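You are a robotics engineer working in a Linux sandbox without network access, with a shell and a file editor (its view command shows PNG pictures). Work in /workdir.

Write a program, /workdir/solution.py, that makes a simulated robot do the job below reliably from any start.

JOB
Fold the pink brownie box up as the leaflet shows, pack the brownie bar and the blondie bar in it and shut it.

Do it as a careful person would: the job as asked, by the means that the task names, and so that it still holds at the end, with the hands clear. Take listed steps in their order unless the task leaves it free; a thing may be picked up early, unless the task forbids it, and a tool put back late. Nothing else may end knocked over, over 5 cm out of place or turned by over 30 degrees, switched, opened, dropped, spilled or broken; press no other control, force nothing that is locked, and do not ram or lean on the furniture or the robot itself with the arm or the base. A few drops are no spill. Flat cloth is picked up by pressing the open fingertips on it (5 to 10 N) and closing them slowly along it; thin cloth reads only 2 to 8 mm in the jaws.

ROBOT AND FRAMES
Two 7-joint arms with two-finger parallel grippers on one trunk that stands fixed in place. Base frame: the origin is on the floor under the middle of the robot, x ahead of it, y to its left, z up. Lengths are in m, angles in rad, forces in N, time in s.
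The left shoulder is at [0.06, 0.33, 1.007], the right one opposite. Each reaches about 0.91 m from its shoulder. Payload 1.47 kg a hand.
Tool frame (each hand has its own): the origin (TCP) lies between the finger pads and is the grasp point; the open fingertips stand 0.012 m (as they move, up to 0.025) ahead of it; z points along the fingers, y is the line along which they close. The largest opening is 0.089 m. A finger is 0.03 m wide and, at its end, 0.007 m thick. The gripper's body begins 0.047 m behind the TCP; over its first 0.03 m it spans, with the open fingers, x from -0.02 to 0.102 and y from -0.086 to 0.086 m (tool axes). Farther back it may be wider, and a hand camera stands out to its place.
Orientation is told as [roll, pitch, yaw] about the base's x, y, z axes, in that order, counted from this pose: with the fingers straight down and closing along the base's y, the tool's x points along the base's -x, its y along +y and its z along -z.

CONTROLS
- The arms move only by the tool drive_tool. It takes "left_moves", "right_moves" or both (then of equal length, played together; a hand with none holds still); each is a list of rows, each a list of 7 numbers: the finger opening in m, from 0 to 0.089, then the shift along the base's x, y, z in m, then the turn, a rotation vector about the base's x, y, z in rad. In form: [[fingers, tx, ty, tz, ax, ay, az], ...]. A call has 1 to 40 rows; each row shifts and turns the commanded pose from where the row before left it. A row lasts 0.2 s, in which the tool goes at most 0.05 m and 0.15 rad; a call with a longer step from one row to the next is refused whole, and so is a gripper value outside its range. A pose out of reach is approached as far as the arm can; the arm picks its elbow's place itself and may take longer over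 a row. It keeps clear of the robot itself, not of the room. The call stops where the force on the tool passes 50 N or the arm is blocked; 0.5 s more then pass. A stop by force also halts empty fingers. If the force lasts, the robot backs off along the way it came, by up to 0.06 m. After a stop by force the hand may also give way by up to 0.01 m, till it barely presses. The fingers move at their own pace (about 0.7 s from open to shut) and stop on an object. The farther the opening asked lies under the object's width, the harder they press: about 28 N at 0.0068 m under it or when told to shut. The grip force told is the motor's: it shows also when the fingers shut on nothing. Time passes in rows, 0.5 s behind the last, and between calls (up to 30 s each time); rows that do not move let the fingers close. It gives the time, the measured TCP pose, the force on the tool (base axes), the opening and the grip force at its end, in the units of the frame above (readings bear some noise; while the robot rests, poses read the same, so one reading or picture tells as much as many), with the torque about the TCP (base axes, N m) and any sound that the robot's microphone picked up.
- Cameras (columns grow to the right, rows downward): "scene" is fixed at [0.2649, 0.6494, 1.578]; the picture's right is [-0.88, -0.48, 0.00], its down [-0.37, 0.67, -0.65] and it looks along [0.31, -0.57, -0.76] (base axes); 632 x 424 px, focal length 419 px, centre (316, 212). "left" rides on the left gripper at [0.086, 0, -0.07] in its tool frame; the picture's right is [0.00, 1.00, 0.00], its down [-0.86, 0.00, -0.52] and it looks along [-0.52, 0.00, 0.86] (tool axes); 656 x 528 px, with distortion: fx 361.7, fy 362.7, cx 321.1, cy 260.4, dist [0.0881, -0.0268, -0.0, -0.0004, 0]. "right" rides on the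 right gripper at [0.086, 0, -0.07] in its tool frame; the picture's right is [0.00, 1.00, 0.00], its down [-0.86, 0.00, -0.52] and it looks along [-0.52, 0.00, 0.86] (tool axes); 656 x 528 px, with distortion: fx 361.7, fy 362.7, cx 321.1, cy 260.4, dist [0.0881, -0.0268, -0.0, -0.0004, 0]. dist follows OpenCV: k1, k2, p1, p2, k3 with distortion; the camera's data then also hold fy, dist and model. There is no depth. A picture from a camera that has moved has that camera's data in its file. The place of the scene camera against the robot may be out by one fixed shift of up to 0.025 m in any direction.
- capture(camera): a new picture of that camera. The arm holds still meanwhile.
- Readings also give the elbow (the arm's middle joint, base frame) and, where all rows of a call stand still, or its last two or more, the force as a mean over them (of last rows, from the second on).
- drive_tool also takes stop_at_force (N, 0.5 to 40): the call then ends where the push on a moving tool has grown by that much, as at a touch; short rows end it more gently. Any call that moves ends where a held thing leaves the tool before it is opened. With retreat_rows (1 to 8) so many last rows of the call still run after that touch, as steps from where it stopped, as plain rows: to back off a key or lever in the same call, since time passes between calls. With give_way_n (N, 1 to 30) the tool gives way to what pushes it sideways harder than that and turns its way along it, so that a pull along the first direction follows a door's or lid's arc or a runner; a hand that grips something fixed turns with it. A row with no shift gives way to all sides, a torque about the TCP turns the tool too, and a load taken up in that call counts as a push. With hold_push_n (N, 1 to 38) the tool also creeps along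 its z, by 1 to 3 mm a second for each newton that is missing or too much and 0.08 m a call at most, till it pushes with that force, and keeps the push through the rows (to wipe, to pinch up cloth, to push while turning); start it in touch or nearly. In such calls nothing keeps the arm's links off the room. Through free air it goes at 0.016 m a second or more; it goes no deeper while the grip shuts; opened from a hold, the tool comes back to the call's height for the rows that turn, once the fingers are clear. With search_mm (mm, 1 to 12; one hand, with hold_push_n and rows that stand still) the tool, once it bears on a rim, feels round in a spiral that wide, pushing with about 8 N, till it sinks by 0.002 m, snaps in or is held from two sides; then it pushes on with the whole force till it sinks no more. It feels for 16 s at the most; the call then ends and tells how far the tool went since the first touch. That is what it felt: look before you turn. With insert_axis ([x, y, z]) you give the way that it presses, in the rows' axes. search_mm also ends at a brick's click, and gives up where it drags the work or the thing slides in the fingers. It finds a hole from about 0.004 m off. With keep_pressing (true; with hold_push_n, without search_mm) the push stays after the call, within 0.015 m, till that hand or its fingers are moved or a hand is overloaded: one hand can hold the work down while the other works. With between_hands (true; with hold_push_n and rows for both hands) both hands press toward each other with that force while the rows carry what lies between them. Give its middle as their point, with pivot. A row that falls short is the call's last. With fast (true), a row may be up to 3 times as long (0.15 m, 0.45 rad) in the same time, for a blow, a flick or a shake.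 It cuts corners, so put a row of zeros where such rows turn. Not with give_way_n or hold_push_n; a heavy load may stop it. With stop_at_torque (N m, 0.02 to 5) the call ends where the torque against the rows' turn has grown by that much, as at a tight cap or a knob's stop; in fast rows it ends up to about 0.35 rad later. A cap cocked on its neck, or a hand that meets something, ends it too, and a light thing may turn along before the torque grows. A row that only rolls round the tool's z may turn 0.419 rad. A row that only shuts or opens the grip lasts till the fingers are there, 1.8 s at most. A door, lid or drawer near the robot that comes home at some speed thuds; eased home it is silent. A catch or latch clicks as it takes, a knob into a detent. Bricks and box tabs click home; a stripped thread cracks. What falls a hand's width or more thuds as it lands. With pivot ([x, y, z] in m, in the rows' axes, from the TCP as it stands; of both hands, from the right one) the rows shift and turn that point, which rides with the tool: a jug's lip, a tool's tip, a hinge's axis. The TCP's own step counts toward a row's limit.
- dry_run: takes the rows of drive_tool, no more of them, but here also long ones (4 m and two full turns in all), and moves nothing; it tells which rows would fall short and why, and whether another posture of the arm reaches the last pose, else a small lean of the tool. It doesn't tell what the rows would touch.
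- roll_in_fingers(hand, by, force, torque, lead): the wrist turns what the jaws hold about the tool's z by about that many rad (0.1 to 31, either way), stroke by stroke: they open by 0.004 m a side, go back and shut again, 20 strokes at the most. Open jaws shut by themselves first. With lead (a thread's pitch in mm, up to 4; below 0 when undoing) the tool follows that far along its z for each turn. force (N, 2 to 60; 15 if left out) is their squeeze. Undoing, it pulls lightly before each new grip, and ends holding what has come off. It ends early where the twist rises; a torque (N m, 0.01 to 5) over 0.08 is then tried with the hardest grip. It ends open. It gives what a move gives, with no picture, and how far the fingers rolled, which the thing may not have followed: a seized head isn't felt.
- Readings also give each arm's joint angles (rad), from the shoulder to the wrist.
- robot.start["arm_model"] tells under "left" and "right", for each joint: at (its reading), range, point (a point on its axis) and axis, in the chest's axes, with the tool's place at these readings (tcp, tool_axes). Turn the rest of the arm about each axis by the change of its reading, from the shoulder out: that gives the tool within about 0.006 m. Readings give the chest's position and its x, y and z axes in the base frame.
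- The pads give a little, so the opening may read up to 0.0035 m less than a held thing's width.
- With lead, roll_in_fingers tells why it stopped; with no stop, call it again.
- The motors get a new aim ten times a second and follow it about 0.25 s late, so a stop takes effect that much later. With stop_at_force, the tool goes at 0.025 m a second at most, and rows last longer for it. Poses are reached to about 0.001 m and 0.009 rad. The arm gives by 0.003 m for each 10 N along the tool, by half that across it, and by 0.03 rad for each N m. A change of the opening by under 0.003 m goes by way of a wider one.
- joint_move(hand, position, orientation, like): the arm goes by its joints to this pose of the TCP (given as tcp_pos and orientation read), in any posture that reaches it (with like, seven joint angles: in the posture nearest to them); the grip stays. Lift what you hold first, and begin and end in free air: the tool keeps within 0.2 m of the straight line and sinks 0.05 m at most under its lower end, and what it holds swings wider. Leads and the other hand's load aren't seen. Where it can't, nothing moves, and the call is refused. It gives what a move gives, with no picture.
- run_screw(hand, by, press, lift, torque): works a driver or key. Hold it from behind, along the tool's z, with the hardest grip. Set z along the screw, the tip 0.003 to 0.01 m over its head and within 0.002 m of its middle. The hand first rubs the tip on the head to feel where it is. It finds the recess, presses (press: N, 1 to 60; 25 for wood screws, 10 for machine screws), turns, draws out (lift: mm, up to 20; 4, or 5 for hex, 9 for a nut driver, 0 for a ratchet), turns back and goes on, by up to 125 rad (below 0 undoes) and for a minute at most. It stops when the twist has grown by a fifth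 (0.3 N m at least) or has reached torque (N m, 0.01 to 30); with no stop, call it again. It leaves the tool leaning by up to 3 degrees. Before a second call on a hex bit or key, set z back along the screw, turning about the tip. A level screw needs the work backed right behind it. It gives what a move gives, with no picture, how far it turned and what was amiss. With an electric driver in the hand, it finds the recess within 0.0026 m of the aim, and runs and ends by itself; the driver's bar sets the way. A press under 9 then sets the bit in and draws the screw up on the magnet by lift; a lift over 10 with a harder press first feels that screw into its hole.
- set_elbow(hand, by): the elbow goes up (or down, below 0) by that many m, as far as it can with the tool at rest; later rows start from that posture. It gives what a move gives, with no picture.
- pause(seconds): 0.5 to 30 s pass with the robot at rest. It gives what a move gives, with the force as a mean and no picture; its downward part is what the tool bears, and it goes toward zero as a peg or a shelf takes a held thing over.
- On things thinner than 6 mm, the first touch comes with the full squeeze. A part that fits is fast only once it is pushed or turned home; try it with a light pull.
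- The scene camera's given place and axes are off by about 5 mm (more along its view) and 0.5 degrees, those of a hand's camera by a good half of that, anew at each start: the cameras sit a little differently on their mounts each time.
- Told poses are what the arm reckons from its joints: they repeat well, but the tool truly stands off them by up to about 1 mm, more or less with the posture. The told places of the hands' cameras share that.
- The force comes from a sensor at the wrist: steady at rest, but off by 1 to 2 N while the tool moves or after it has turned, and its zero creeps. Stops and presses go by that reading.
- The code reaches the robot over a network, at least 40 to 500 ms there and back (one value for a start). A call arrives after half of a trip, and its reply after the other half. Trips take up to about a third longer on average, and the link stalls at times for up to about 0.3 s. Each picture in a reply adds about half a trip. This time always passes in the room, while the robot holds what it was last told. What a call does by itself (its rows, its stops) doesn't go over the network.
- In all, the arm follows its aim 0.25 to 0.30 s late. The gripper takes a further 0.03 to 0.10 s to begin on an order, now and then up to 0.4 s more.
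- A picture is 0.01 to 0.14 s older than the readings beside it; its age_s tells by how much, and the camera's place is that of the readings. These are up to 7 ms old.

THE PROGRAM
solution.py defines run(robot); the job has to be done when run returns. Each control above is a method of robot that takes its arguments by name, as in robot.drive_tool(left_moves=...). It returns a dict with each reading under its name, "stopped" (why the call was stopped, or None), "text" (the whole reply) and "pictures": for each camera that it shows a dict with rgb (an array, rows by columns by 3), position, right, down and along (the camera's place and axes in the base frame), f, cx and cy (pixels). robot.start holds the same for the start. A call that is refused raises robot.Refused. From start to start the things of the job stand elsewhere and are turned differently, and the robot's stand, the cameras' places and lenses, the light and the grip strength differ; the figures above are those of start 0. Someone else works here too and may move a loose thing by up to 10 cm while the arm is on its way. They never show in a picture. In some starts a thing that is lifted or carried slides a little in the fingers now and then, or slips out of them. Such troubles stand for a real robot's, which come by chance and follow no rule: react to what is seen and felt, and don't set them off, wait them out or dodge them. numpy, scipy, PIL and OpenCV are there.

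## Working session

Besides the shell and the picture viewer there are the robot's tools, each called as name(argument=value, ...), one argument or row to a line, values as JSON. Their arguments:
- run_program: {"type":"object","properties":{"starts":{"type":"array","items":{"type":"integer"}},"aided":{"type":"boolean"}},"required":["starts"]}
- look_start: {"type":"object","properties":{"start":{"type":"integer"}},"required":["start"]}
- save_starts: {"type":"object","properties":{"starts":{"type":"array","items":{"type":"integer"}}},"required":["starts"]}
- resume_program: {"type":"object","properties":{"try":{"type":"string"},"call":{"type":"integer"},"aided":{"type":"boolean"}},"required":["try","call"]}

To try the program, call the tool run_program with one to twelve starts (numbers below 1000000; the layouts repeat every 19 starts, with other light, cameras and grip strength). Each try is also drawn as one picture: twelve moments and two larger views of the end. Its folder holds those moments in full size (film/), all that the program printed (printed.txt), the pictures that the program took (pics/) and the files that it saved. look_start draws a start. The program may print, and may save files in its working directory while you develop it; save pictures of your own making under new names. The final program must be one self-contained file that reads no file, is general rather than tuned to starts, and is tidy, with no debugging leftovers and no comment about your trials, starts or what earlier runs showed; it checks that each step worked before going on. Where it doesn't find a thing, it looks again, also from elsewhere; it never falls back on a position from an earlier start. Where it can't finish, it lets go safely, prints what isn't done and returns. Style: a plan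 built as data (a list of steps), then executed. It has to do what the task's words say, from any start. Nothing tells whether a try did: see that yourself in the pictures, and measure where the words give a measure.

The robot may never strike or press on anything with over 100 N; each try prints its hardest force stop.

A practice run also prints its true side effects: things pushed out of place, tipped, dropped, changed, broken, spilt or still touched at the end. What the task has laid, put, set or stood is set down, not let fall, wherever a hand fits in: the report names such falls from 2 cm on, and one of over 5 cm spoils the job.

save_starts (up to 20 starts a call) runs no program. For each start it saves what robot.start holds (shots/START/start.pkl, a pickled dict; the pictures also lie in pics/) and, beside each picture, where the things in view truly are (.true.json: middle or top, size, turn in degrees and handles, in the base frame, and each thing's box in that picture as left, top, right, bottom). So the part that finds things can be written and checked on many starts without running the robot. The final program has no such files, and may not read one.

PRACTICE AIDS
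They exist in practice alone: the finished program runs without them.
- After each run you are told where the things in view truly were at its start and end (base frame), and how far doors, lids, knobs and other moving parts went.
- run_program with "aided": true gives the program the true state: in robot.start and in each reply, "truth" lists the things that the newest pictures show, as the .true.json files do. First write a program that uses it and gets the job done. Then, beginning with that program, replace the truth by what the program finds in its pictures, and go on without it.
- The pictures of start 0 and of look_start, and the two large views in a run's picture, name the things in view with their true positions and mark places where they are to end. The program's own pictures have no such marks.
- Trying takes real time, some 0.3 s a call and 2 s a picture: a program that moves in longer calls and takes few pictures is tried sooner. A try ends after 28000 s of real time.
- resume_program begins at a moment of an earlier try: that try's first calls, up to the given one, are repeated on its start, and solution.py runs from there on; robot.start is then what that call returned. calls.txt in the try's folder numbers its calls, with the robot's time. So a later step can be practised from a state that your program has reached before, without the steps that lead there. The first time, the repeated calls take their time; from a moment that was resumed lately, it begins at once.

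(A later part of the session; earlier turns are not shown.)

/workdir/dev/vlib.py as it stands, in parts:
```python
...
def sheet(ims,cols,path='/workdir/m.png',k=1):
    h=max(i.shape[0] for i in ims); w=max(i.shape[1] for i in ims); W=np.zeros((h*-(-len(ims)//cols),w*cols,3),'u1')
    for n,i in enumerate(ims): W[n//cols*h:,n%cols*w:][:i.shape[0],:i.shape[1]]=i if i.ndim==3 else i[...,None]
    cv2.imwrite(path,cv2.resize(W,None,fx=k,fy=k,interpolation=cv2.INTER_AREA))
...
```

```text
truly, at the end (base frame, m): pink brownie box middle [0.496, 0.095, 0.785], turned -2.0 degrees; pink brownie box inside top [0.496, 0.096, 0.787], turned -2.0 degrees; pink brownie box wall top middle [0.493, 0.016, 0.833], turned to 89.0 degrees (shut 90.0, open 0.0); pink brownie box front wall middle [0.493, 0.013, 0.809], turned to 89.4 degrees (shut 90.0, open 0.0); pink brownie box left front ear middle [0.445, 0.018, 0.809], turned to 89.6 degrees (shut 90.0, open 0.0); pink brownie box inner wall middle [0.493, 0.02, 0.809], turned to 90.2 degrees (shut 90.0, open 0.0); pink brownie box lid flap middle [0.493, 0.023, 0.81], turned to 89.7 degrees (shut 90.0, open 0.0); pink brownie box lid middle [0.496, 0.099, 0.831], turned to 90.7 degrees (shut 90.0, open 0.0); pink brownie box left lid wing middle [0.423, 0.099, 0.813], turned to 87.7 degrees (shut 90.0, open 0.0); pink brownie box left side middle [0.419, 0.098, 0.809], turned to 89.3 degrees (shut 90.0, open 0.0); pink brownie box right lid wing middle [0.569, 0.094, 0.813], turned to 87.7 degrees (shut 90.0, open 0.0); pink brownie box right side middle [0.573, 0.092, 0.809], turned to 89.3 degrees (shut 90.0, open 0.0); pink brownie box back wall middle [0.499, 0.176, 0.809], turned to 90.5 degrees (shut 90.0, open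 0.0); serving slab middle [0.627, -0.104, 0.787], turned -81.0 degrees
truly, parts that move: pink brownie box left side turns from 90 (shut) to 0 (open) degrees: -0 at the start, -0 to 134.1 on the way, 89.3 at the end; pink brownie box left back ear turns from 90 (shut) to 0 (open) degrees: 0 at the start, -0.1 to 159.4 on the way, 90.5 at the end; pink brownie box left front ear turns from 90 (shut) to 0 (open) degrees: -0 at the start, -0.1 to 158.9 on the way, 89.6 at the end; pink brownie box back wall turns from 90 (shut) to 0 (open) degrees: -0 at the start, -0.1 to 90.6 on the way, 90.5 at the end; pink brownie box front wall turns from 90 (shut) to 0 (open) degrees: -0 at the start, -0 to 90.6 on the way, 89.4 at the end; pink brownie box wall top turns from 90 (shut) to 0 (open) degrees: -0 at the start, -0 to 98.2 on the way, 89 at the end; pink brownie box inner wall turns from 90 (shut) to 0 (open) degrees: 0 at the start, 0 to 112.2 on the way, 90.2 at the end; pink brownie box left lid wing turns from 90 (shut) to 0 (open) degrees: 0 at the start, 0 to 106.1 on the way, 87.7 at the end
The box is folded, packed and shut.

start 133: the program ran to its end; ended at 598 s after 272 calls; force stops 0; side effects: none; picture: runs/093_start133/film.png
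truly, at the start (base frame, m): pink brownie box middle [0.536, 0.169, 0.785], turned -7.0 degrees; brownie bar middle [0.742, -0.132, 0.8], turned 88.0 degrees; pink brownie box inside top [0.537, 0.171, 0.787], turned -7.0 degrees; blondie bar middle [0.652, -0.13, 0.8], turned 88.0 degrees; pink brownie box left side middle [0.437, 0.182, 0.785], turned to -0.0 degrees (shut 90.0, open 0.0); pink brownie box left front ear middle [0.423, 0.075, 0.785], turned to -0.0 degrees (shut 90.0, open 0.0); pink brownie box left back ear middle [0.45, 0.286, 0.785], turned to 0.0 degrees (shut 90.0, open 0.0); pink brownie box front wall middle [0.523, 0.064, 0.785], turned to -0.0 degrees (shut 90.0, open 0.0); pink brownie box wall top middle [0.52, 0.037, 0.785], turned to -0.0 degrees (shut 90.0, open 0.0); pink brownie box inner wall middle [0.516, 0.01, 0.785], turned to 0.0 degrees (shut 90.0, open 0.0); pink brownie box back wall middle [0.55, 0.274, 0.785], turned to -0.0 degrees (shut 90.0, open 0.0); pink brownie box left lid wing middle [0.473, 0.388, 0.785], turned to 0.0 degrees (shut 90.0, open 0.0); pink brownie box right side middle [0.636, 0.157, 0.785], turned to -0.0 degrees (shut 90.0, open 0.0); pink brownie box right front ear middle [0.623, 0.05, 0.785], turned to -0.0 degrees (shut 90.0, open 0.0); pink brownie box lid middle [0.562, 0.374, 0.785], turned to 0.0 degrees (shut 90.0, open 0.0)
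truly, at the end (base frame, m): pink brownie box middle [0.494, 0.093, 0.785], turned -4.0 degrees; pink brownie box inside top [0.495, 0.094, 0.787], turned -4.0 degrees; pink brownie box wall top middle [0.489, 0.014, 0.833], turned to 92.4 degrees (shut 90.0, open 0.0); pink brownie box front wall middle [0.489, 0.011, 0.809], turned to 89.4 degrees (shut 90.0, open 0.0); pink brownie box left front ear middle [0.442, 0.018, 0.809], turned to 89.6 degrees (shut 90.0, open 0.0); pink brownie box inner wall middle [0.489, 0.018, 0.809], turned to 86.7 degrees (shut 90.0, open 0.0); pink brownie box lid flap middle [0.49, 0.022, 0.809], turned to 90.7 degrees (shut 90.0, open 0.0); pink brownie box lid middle [0.495, 0.097, 0.831], turned to 91.4 degrees (shut 90.0, open 0.0); pink brownie box left lid wing middle [0.422, 0.1, 0.812], turned to 87.7 degrees (shut 90.0, open 0.0); pink brownie box left side middle [0.418, 0.098, 0.809], turned to 89.5 degrees (shut 90.0, open 0.0); pink brownie box right lid wing middle [0.567, 0.09, 0.812], turned to 87.7 degrees (shut 90.0, open 0.0); pink brownie box right side middle [0.571, 0.087, 0.809], turned to 89.5 degrees (shut 90.0, open 0.0); pink brownie box back wall middle [0.5, 0.174, 0.809], turned to 90.5 degrees (shut 90.0, open 0.0); serving slab middle [0.697, -0.131, 0.787], turned 88.0 degrees
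truly, parts that move: pink brownie box left side turns from 90 (shut) to 0 (open) degrees: -0 at the start, -0 to 135.2 on the way, 89.5 at the end; pink brownie box left front ear turns from 90 (shut) to 0 (open) degrees: -0 at the start, -1.7 to 158.3 on the way, 89.6 at the end; pink brownie box left back ear turns from 90 (shut) to 0 (open) degrees: 0 at the start, -1.7 to 158.7 on the way, 90.7 at the end; pink brownie box front wall turns from 90 (shut) to 0 (open) degrees: -0 at the start, -0 to 90.6 on the way, 89.4 at the end; pink brownie box wall top turns from 90 (shut) to 0 (open) degrees: -0 at the start, -0 to 98.4 on the way, 92.4 at the end; pink brownie box inner wall turns from 90 (shut) to 0 (open) degrees: 0 at the start, 0 to 107.9 on the way, 86.7 at the end; pink brownie box back wall turns from 90 (shut) to 0 (open) degrees: -0 at the start, -0.1 to 90.6 on the way, 90.5 at the end; pink brownie box left lid wing turns from 90 (shut) to 0 (open) degrees: 0 at the start, 0 to 106.2 on the way, 87.7 at the end
The box is folded, packed and shut.

start 134: the program ran to its end; ended at 515 s after 263 calls; force stops 0; side effects: none; picture: runs/093_start134/film.png
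truly, at the start (base frame, m): pink brownie box middle [0.504, 0.201, 0.785], turned -23.0 degrees; brownie bar middle [0.59, -0.158, 0.8], turned 91.0 degrees; pink brownie box inside top [0.504, 0.203, 0.787], turned -23.0 degrees; blondie bar middle [0.5, -0.159, 0.8], turned 91.0 degrees; pink brownie box left side middle [0.411, 0.24, 0.785], turned to -0.0 degrees (shut 90.0, open 0.0); pink brownie box left front ear middle [0.369, 0.141, 0.785], turned to -0.0 degrees (shut 90.0, open 0.0); pink brownie box left back ear middle [0.452, 0.337, 0.785], turned to 0.0 degrees (shut 90.0, open 0.0); pink brownie box front wall middle [0.463, 0.104, 0.785], turned to -0.0 degrees (shut 90.0, open 0.0); pink brownie box wall top middle [0.452, 0.078, 0.785], turned to -0.0 degrees (shut 90.0, open 0.0); pink brownie box back wall middle [0.544, 0.299, 0.785], turned to -0.0 degrees (shut 90.0, open 0.0); pink brownie box inner wall middle [0.442, 0.053, 0.785], turned to 0.0 degrees (shut 90.0, open 0.0); pink brownie box right side middle [0.596, 0.162, 0.785], turned to -0.0 degrees (shut 90.0, open 0.0); pink brownie box right front ear middle [0.555, 0.063, 0.785], turned to -0.0 degrees (shut 90.0, open 0.0); pink brownie box left lid wing middle [0.501, 0.429, 0.785], turned to 0.0 degrees (shut 90.0, open 0.0); pink brownie box right back ear middle [0.637, 0.259, 0.785], turned to 0.0 degrees (shut 90.0, open 0.0); pink brownie box lid middle [0.583, 0.391, 0.785], turned to 0.0 degrees (shut 90.0, open 0.0)
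truly, at the end (base frame, m): pink brownie box middle [0.496, 0.095, 0.785], turned -2.0 degrees; pink brownie box inside top [0.496, 0.096, 0.787], turned -2.0 degrees; pink brownie box wall top middle [0.492, 0.016, 0.833], turned to 89.8 degrees (shut 90.0, open 0.0); pink brownie box front wall middle [0.492, 0.013, 0.809], turned to 89.4 degrees (shut 90.0, open 0.0); pink brownie box lid flap middle [0.492, 0.023, 0.812], turned to 90.3 degrees (shut 90.0, open 0.0); pink brownie box left front ear middle [0.445, 0.018, 0.809], turned to 89.6 degrees (shut 90.0, open 0.0); pink brownie box inner wall middle [0.492, 0.02, 0.809], turned to 89.4 degrees (shut 90.0, open 0.0); pink brownie box lid middle [0.496, 0.099, 0.832], turned to 90.2 degrees (shut 90.0, open 0.0); pink brownie box left lid wing middle [0.423, 0.099, 0.814], turned to 87.7 degrees (shut 90.0, open 0.0); pink brownie box left side middle [0.419, 0.098, 0.809], turned to 89.2 degrees (shut 90.0, open 0.0); pink brownie box right lid wing middle [0.568, 0.093, 0.814], turned to 87.7 degrees (shut 90.0, open 0.0); pink brownie box right side middle [0.572, 0.091, 0.809], turned to 89.2 degrees (shut 90.0, open 0.0); pink brownie box back wall middle [0.499, 0.176, 0.809], turned to 90.6 degrees (shut 90.0, open 0.0); serving slab middle [0.545, -0.159, 0.787], turned 91.0 degrees; leaflet middle [0.841, 0.051, 0.916], turned -105.0 degrees
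truly, parts that move: pink brownie box left side turns from 90 (shut) to 0 (open) degrees: -0 at the start, -0 to 131.4 on the way, 89.2 at the end; pink brownie box left front ear turns from 90 (shut) to 0 (open) degrees: -0 at the start, -0 to 160.1 on the way, 89.6 at the end; pink brownie box left back ear turns from 90 (shut) to 0 (open) degrees: 0 at the start, 0 to 161.4 on the way, 92 at the end; pink brownie box front wall turns from 90 (shut) to 0 (open) degrees: -0 at the start, -0 to 90.6 on the way, 89.4 at the end; pink brownie box wall top turns from 90 (shut) to 0 (open) degrees: -0 at the start, -0 to 98 on the way, 89.8 at the end; pink brownie box back wall turns from 90 (shut) to 0 (open) degrees: -0 at the start, -0.1 to 90.6 on the way, 90.6 at the end; pink brownie box inner wall turns from 90 (shut) to 0 (open) degrees: 0 at the start, 0 to 108.3 on the way, 89.4 at the end; pink brownie box right side turns from 90 (shut) to 0 (open) degrees: -0 at the start, -0 to 135.4 on the way, 89.2 at the end
The box is folded, packed and shut.

start 135: the program ran to its end; ended at 533 s after 287 calls; force stops 0; side effects: none; picture: runs/093_start135/film.png
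truly, at the start (base frame, m): pink brownie box middle [0.529, 0.132, 0.785], turned -9.0 degrees; brownie bar middle [0.595, -0.222, 0.8], turned -74.0 degrees; pink brownie box inside top [0.529, 0.134, 0.787], turned -9.0 degrees; blondie bar middle [0.681, -0.198, 0.8], turned -74.0 degrees; pink brownie box left side middle [0.429, 0.147, 0.785], turned to -0.0 degrees (shut 90.0, open 0.0); pink brownie box left back ear middle [0.445, 0.251, 0.785], turned to 0.0 degrees (shut 90.0, open 0.0); pink brownie box left front ear middle [0.414, 0.041, 0.785], turned to -0.0 degrees (shut 90.0, open 0.0); pink brownie box back wall middle [0.545, 0.237, 0.785], turned to -0.0 degrees (shut 90.0, open 0.0); pink brownie box front wall middle [0.513, 0.028, 0.785], turned to -0.0 degrees (shut 90.0, open 0.0); pink brownie box wall top middle [0.509, 0.001, 0.785], turned to -0.0 degrees (shut 90.0, open 0.0); pink brownie box left lid wing middle [0.471, 0.353, 0.785], turned to 0.0 degrees (shut 90.0, open 0.0); pink brownie box right side middle [0.629, 0.117, 0.785], turned to -0.0 degrees (shut 90.0, open 0.0); pink brownie box inner wall middle [0.505, -0.026, 0.785], turned to 0.0 degrees (shut 90.0, open 0.0); pink brownie box lid middle [0.56, 0.336, 0.785], turned to 0.0 degrees (shut 90.0, open 0.0); pink brownie box right back ear middle [0.644, 0.221, 0.785], turned to 0.0 degrees (shut 90.0, open 0.0); pink brownie box right front ear middle [0.612, 0.011, 0.785], turned to -0.0 degrees (shut 90.0, open 0.0)
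truly, at the end (base frame, m): pink brownie box middle [0.494, 0.094, 0.785], turned -2.0 degrees; pink brownie box inside top [0.494, 0.096, 0.787], turned -2.0 degrees; pink brownie box wall top middle [0.491, 0.016, 0.833], turned to 91.3 degrees (shut 90.0, open 0.0); pink brownie box front wall middle [0.49, 0.013, 0.809], turned to 89.4 degrees (shut 90.0, open 0.0); pink brownie box left front ear middle [0.443, 0.018, 0.809], turned to 89.6 degrees (shut 90.0, open 0.0); pink brownie box inner wall middle [0.491, 0.02, 0.809], turned to 87.9 degrees (shut 90.0, open 0.0); pink brownie box lid flap middle [0.491, 0.023, 0.809], turned to 89.2 degrees (shut 90.0, open 0.0); pink brownie box lid middle [0.494, 0.099, 0.831], turned to 91.1 degrees (shut 90.0, open 0.0); pink brownie box left lid wing middle [0.421, 0.099, 0.812], turned to 87.7 degrees (shut 90.0, open 0.0); pink brownie box left side middle [0.417, 0.097, 0.809], turned to 89.4 degrees (shut 90.0, open 0.0); pink brownie box right lid wing middle [0.566, 0.093, 0.812], turned to 87.7 degrees (shut 90.0, open 0.0); pink brownie box right side middle [0.57, 0.091, 0.809], turned to 89.3 degrees (shut 90.0, open 0.0); pink brownie box back wall middle [0.497, 0.176, 0.809], turned to 90.5 degrees (shut 90.0, open 0.0); serving slab middle [0.638, -0.21, 0.787], turned -74.0 degrees; leaflet middle [0.895, 0.02, 0.916], turned -82.0 degrees
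truly, parts that move: pink brownie box left side turns from 90 (shut) to 0 (open) degrees: -0 at the start, -0 to 132.9 on the way, 89.4 at the end; pink brownie box left back ear turns from 90 (shut) to 0 (open) degrees: 0 at the start, 0 to 160.6 on the way, 91.5 at the end; pink brownie box left front ear turns from 90 (shut) to 0 (open) degrees: -0 at the start, -0 to 160.9 on the way, 89.6 at the end; pink brownie box back wall turns from 90 (shut) to 0 (open) degrees: -0 at the start, -0.1 to 90.6 on the way, 90.5 at the end; pink brownie box front wall turns from 90 (shut) to 0 (open) degrees: -0 at the start, -0 to 90.5 on the way, 89.4 at the end; pink brownie box wall top turns from 90 (shut) to 0 (open) degrees: -0 at the start, -0 to 98.1 on the way, 91.3 at the end; pink brownie box left lid wing turns from 90 (shut) to 0 (open) degrees: 0 at the start, 0 to 106.3 on the way, 87.7 at the end; pink brownie box right side turns from 90 (shut) to 0 (open) degrees: -0 at the start, -0 to 134.7 on the way, 89.3 at the end
The box is folded, packed and shut.

start 136: the program ran to its end; ended at 631 s after 282 calls; force stops 0; side effects: none; picture: runs/093_start136/film.png
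truly, at the start (base frame, m): pink brownie box middle [0.606, 0.125, 0.785], turned -25.0 degrees; brownie bar middle [0.682, -0.148, 0.8], turned 123.0 degrees; pink brownie box inside top [0.607, 0.126, 0.787], turned -25.0 degrees; blondie bar middle [0.607, -0.197, 0.8], turned 123.0 degrees; pink brownie box left front ear middle [0.47, 0.07, 0.785], turned to -0.0 degrees (shut 90.0, open 0.0); pink brownie box left side middle [0.515, 0.167, 0.785], turned to -0.0 degrees (shut 90.0, open 0.0); pink brownie box left back ear middle [0.559, 0.263, 0.785], turned to 0.0 degrees (shut 90.0, open 0.0); pink brownie box front wall middle [0.562, 0.029, 0.785], turned to -0.0 degrees (shut 90.0, open 0.0); pink brownie box wall top middle [0.55, 0.004, 0.785], turned to -0.0 degrees (shut 90.0, open 0.0); pink brownie box inner wall middle [0.539, -0.02, 0.785], turned to 0.0 degrees (shut 90.0, open 0.0); pink brownie box back wall middle [0.651, 0.221, 0.785], turned to -0.0 degrees (shut 90.0, open 0.0); pink brownie box left lid wing middle [0.612, 0.353, 0.785], turned to 0.0 degrees (shut 90.0, open 0.0)
truly, at the end (base frame, m): pink brownie box middle [0.497, 0.089, 0.785], turned -3.0 degrees; pink brownie box inside top [0.497, 0.09, 0.787], turned -3.0 degrees; pink brownie box wall top middle [0.493, 0.01, 0.833], turned to 88.6 degrees (shut 90.0, open 0.0); pink brownie box front wall middle [0.493, 0.007, 0.809], turned to 89.4 degrees (shut 90.0, open 0.0); pink brownie box left front ear middle [0.445, 0.013, 0.809], turned to 89.6 degrees (shut 90.0, open 0.0); pink brownie box lid flap middle [0.493, 0.017, 0.811], turned to 90.8 degrees (shut 90.0, open 0.0); pink brownie box inner wall middle [0.493, 0.014, 0.81], turned to 90.5 degrees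 (shut 90.0, open 0.0); pink brownie box lid middle [0.497, 0.093, 0.832], turned to 90.2 degrees (shut 90.0, open 0.0); pink brownie box left lid wing middle [0.424, 0.094, 0.814], turned to 87.7 degrees (shut 90.0, open 0.0); pink brownie box left side middle [0.42, 0.092, 0.809], turned to 89.2 degrees (shut 90.0, open 0.0); pink brownie box right lid wing middle [0.569, 0.087, 0.814], turned to 87.7 degrees (shut 90.0, open 0.0); pink brownie box right side middle [0.573, 0.085, 0.809], turned to 89.2 degrees (shut 90.0, open 0.0); pink brownie box back wall middle [0.501, 0.17, 0.809], turned to 90.6 degrees (shut 90.0, open 0.0); serving slab middle [0.644, -0.173, 0.787], turned 123.0 degrees
truly, parts that move: pink brownie box left front ear turns from 90 (shut) to 0 (open) degrees: -0 at the start, -0.1 to 161.4 on the way, 89.6 at the end; pink brownie box left side turns from 90 (shut) to 0 (open) degrees: -0 at the start, -0 to 134.1 on the way, 89.2 at the end; pink brownie box left back ear turns from 90 (shut) to 0 (open) degrees: 0 at the start, -0.1 to 161.6 on the way, 92.5 at the end; pink brownie box front wall turns from 90 (shut) to 0 (open) degrees: -0 at the start, -0 to 90.5 on the way, 89.4 at the end; pink brownie box wall top turns from 90 (shut) to 0 (open) degrees: -0 at the start, -0 to 98 on the way, 88.6 at the end; pink brownie box inner wall turns from 90 (shut) to 0 (open) degrees: 0 at the start, 0 to 110.7 on the way, 90.5 at the end; pink brownie box back wall turns from 90 (shut) to 0 (open) degrees: -0 at the start, -0.1 to 90.6 on the way, 90.6 at the end; pink brownie box left lid wing turns from 90 (shut) to 0 (open) degrees: 0 at the start, 0 to 106.4 on the way, 87.7 at the end
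The box is folded, packed and shut.

start 139: the program ran to its end; ended at 633 s after 282 calls; force stops 0; side effects: none; picture: runs/093_start139/film.png
truly, at the start (base frame, m): pink brownie box middle [0.649, 0.122, 0.785], turned 11.0 degrees; brownie bar middle [0.602, -0.159, 0.8], turned -93.0 degrees; pink brownie box inside top [0.649, 0.124, 0.787], turned 11.0 degrees; blondie bar middle [0.692, -0.163, 0.8], turned -93.0 degrees; pink brownie box left back ear middle [0.531, 0.206, 0.785], turned to 0.0 degrees (shut 90.0, open 0.0); pink brownie box left side middle [0.551, 0.103, 0.785], turned to -0.0 degrees (shut 90.0, open 0.0); pink brownie box left lid wing middle [0.52, 0.31, 0.785], turned to 0.0 degrees (shut 90.0, open 0.0); pink brownie box back wall middle [0.629, 0.226, 0.785], turned to -0.0 degrees (shut 90.0, open 0.0); pink brownie box left front ear middle [0.572, -0.003, 0.785], turned to -0.0 degrees (shut 90.0, open 0.0); pink brownie box lid middle [0.61, 0.325, 0.785], turned to 0.0 degrees (shut 90.0, open 0.0); pink brownie box front wall middle [0.67, 0.018, 0.785], turned to -0.0 degrees (shut 90.0, open 0.0); pink brownie box lid flap middle [0.591, 0.419, 0.785], turned to 0.0 degrees (shut 90.0, open 0.0); pink brownie box wall top middle [0.675, -0.008, 0.785], turned to -0.0 degrees (shut 90.0, open 0.0); pink brownie box right back ear middle [0.728, 0.245, 0.785], turned to 0.0 degrees (shut 90.0, open 0.0); pink brownie box right lid wing middle [0.698, 0.345, 0.785], turned to 0.0 degrees (shut 90.0, open 0.0); pink brownie box right side middle [0.748, 0.142, 0.785], turned to -0.0 degrees (shut 90.0, open 0.0)
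truly, at the end (base frame, m): pink brownie box middle [0.494, 0.098, 0.785], turned -3.0 degrees; pink brownie box inside top [0.494, 0.099, 0.787], turned -3.0 degrees; pink brownie box wall top middle [0.49, 0.019, 0.833], turned to 89.1 degrees (shut 90.0, open 0.0); pink brownie box front wall middle [0.49, 0.016, 0.809], turned to 89.4 degrees (shut 90.0, open 0.0); pink brownie box inner wall middle [0.49, 0.023, 0.809], turned to 90.1 degrees (shut 90.0, open 0.0); pink brownie box left front ear middle [0.443, 0.022, 0.809], turned to 89.6 degrees (shut 90.0, open 0.0); pink brownie box lid flap middle [0.491, 0.026, 0.81], turned to 90.6 degrees (shut 90.0, open 0.0); pink brownie box lid middle [0.495, 0.102, 0.832], turned to 90.5 degrees (shut 90.0, open 0.0); pink brownie box left lid wing middle [0.422, 0.103, 0.813], turned to 87.7 degrees (shut 90.0, open 0.0); pink brownie box left side middle [0.418, 0.102, 0.809], turned to 89.3 degrees (shut 90.0, open 0.0); pink brownie box right lid wing middle [0.567, 0.096, 0.813], turned to 87.7 degrees (shut 90.0, open 0.0); pink brownie box right side middle [0.571, 0.094, 0.809], turned to 89.3 degrees (shut 90.0, open 0.0); pink brownie box back wall middle [0.498, 0.179, 0.809], turned to 90.6 degrees (shut 90.0, open 0.0); serving slab middle [0.647, -0.161, 0.787], turned -93.0 degrees
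truly, parts that move: pink brownie box left back ear turns from 90 (shut) to 0 (open) degrees: 0 at the start, -0.9 to 162.6 on the way, 93 at the end; pink brownie box left side turns from 90 (shut) to 0 (open) degrees: -0 at the start, -0 to 134.7 on the way, 89.3 at the end; pink brownie box left lid wing turns from 90 (shut) to 0 (open) degrees: 0 at the start, 0 to 106 on the way, 87.7 at the end; pink brownie box back wall turns from 90 (shut) to 0 (open) degrees: -0 at the start, -0.1 to 90.6 on the way, 90.6 at the end; pink brownie box left front ear turns from 90 (shut) to 0 (open) degrees: -0 at the start, -0.9 to 160.3 on the way, 89.6 at the end; pink brownie box lid turns from 90 (shut) to 0 (open) degrees: 0 at the start, -0.8 to 90.5 on the way, 90.5 at the end; pink brownie box front wall turns from 90 (shut) to 0 (open) degrees: -0 at the start, -0 to 90.5 on the way, 89.4 at the end; pink brownie box lid flap turns from 90 (shut) to 0 (open) degrees: 0 at the start, 0 to 154.1 on the way, 90.6 at the end
The box is folded, packed and shut.

start 140: the program ran to its end; ended at 483 s after 273 calls; force stops 0; side effects: none; picture: runs/093_start140/film.png
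truly, at the start (base frame, m): pink brownie box middle [0.491, 0.127, 0.785], turned -8.0 degrees; brownie bar middle [0.466, -0.186, 0.8], turned 94.0 degrees; pink brownie box inside top [0.492, 0.129, 0.787], turned -8.0 degrees; blondie bar middle [0.376, -0.192, 0.8], turned 94.0 degrees; serving slab middle [0.421, -0.189, 0.787], turned 94.0 degrees; pink brownie box left side middle [0.392, 0.14, 0.785], turned to -0.0 degrees (shut 90.0, open 0.0); pink brownie box inner wall middle [0.47, -0.032, 0.785], turned to 0.0 degrees (shut 90.0, open 0.0); pink brownie box left front ear middle [0.377, 0.034, 0.785], turned to -0.0 degrees (shut 90.0, open 0.0); pink brownie box left back ear middle [0.406, 0.245, 0.785], turned to 0.0 degrees (shut 90.0, open 0.0); pink brownie box wall top middle [0.474, -0.005, 0.785], turned to -0.0 degrees (shut 90.0, open 0.0); pink brownie box front wall middle [0.477, 0.022, 0.785], turned to -0.0 degrees (shut 90.0, open 0.0); pink brownie box back wall middle [0.506, 0.232, 0.785], turned to -0.0 degrees (shut 90.0, open 0.0); pink brownie box right front ear middle [0.577, 0.007, 0.785], turned to -0.0 degrees (shut 90.0, open 0.0); pink brownie box left lid wing middle [0.43, 0.346, 0.785], turned to 0.0 degrees (shut 90.0, open 0.0); pink brownie box right side middle [0.591, 0.113, 0.785], turned to -0.0 degrees (shut 90.0, open 0.0); pink brownie box lid middle [0.519, 0.331, 0.785], turned to 0.0 degrees (shut 90.0, open 0.0)
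truly, at the end (base frame, m): pink brownie box middle [0.477, 0.093, 0.785], turned -3.0 degrees; pink brownie box inside top [0.477, 0.094, 0.787], turned -3.0 degrees; pink brownie box wall top middle [0.472, 0.014, 0.833], turned to 90.4 degrees (shut 90.0, open 0.0); pink brownie box front wall middle [0.472, 0.011, 0.809], turned to 89.4 degrees (shut 90.0, open 0.0); pink brownie box lid flap middle [0.473, 0.021, 0.811], turned to 90.1 degrees (shut 90.0, open 0.0); pink brownie box left front ear middle [0.425, 0.017, 0.809], turned to 89.6 degrees (shut 90.0, open 0.0); pink brownie box inner wall middle [0.473, 0.018, 0.809], turned to 88.8 degrees (shut 90.0, open 0.0); pink brownie box lid middle [0.477, 0.097, 0.832], turned to 90.4 degrees (shut 90.0, open 0.0); pink brownie box left lid wing middle [0.404, 0.099, 0.813], turned to 87.7 degrees (shut 90.0, open 0.0); pink brownie box left side middle [0.4, 0.097, 0.809], turned to 89.3 degrees (shut 90.0, open 0.0); pink brownie box right lid wing middle [0.55, 0.09, 0.813], turned to 87.7 degrees (shut 90.0, open 0.0); pink brownie box right side middle [0.554, 0.088, 0.809], turned to 89.3 degrees (shut 90.0, open 0.0); pink brownie box back wall middle [0.481, 0.174, 0.809], turned to 90.5 degrees (shut 90.0, open 0.0); serving slab middle [0.421, -0.189, 0.787], turned 94.0 degrees; leaflet middle [0.758, 0.061, 0.916], turned -101.0 degrees
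truly, parts that move: pink brownie box left side turns from 90 (shut) to 0 (open) degrees: -0 at the start, -0 to 134.4 on the way, 89.3 at the end; pink brownie box inner wall turns from 90 (shut) to 0 (open) degrees: 0 at the start, 0 to 108.8 on the way, 88.8 at the end; pink brownie box left front ear turns from 90 (shut) to 0 (open) degrees: -0 at the start, -0.5 to 155.7 on the way, 89.6 at the end; pink brownie box left back ear turns from 90 (shut) to 0 (open) degrees: 0 at the start, -0.5 to 160.6 on the way, 91.6 at the end; pink brownie box wall top turns from 90 (shut) to 0 (open) degrees: -0 at the start, -0 to 97.9 on the way, 90.4 at the end; pink brownie box front wall turns from 90 (shut) to 0 (open) degrees: -0 at the start, -0 to 90.6 on the way, 89.4 at the end; pink brownie box back wall turns from 90 (shut) to 0 (open) degrees: -0 at the start, -0.1 to 90.6 on the way, 90.5 at the end; pink brownie box right front ear turns from 90 (shut) to 0 (open) degrees: -0 at the start, -0.1 to 161.3 on the way, 89.6 at the end
The box is folded, packed and shut.
```

```bash
cd /workdir; cd dev && cat > /tmp/s.py <<'E'
from vlib import *
import glob, cv2
ims=[]
for r in sorted(glob.glob('/workdir/runs/093_start*')):
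    p=sorted(glob.glob(r+'/pics/*_right.png'))
    for q in (p[-5],p[-1]):
        im=cv2.imread(q)[:,:,::-1].copy(); cv2.putText(im,r[-3:],(10,50),0,1.6,(255,255,0),4); ims.append(im)
sheet(ims,6,k=0.45)
E
python3 - < /tmp/s.py; ls /workdir/runs/093_start128; head -c 600 /workdir/runs/093_start128/calls.txt
```

```text
calls.txt
film
film.png
pics
printed.txt
solution.py
1 1.0 s drive_tool
2 2.1 s joint_move
3 3.6 s joint_move
4 3.8 s capture
5 4.0 s capture
6 4.2 s capture
7 11.7 s drive_tool
8 11.8 s capture
9 15.2 s drive_tool
10 15.2 s capture
11 16.5 s joint_move
12 19.7 s drive_tool
13 19.8 s capture
14 23.1 s drive_tool
15 23.2 s capture
16 24.3 s joint_move
17 24.4 s capture
18 32.5 s drive_tool
19 34.1 s drive_tool
20 34.9 s drive_tool
21 39.2 s drive_tool
22 39.2 s capture
23 39.4 s capture
24 41.3 s drive_tool
25 50.0 s drive_tool
26 51.4 s drive_tool
27 53.8 s drive_tool
28 53.9 s capture
29 54.1 s capture
30 57.0 s drive_tool
31 57.1 s capture
32 
```

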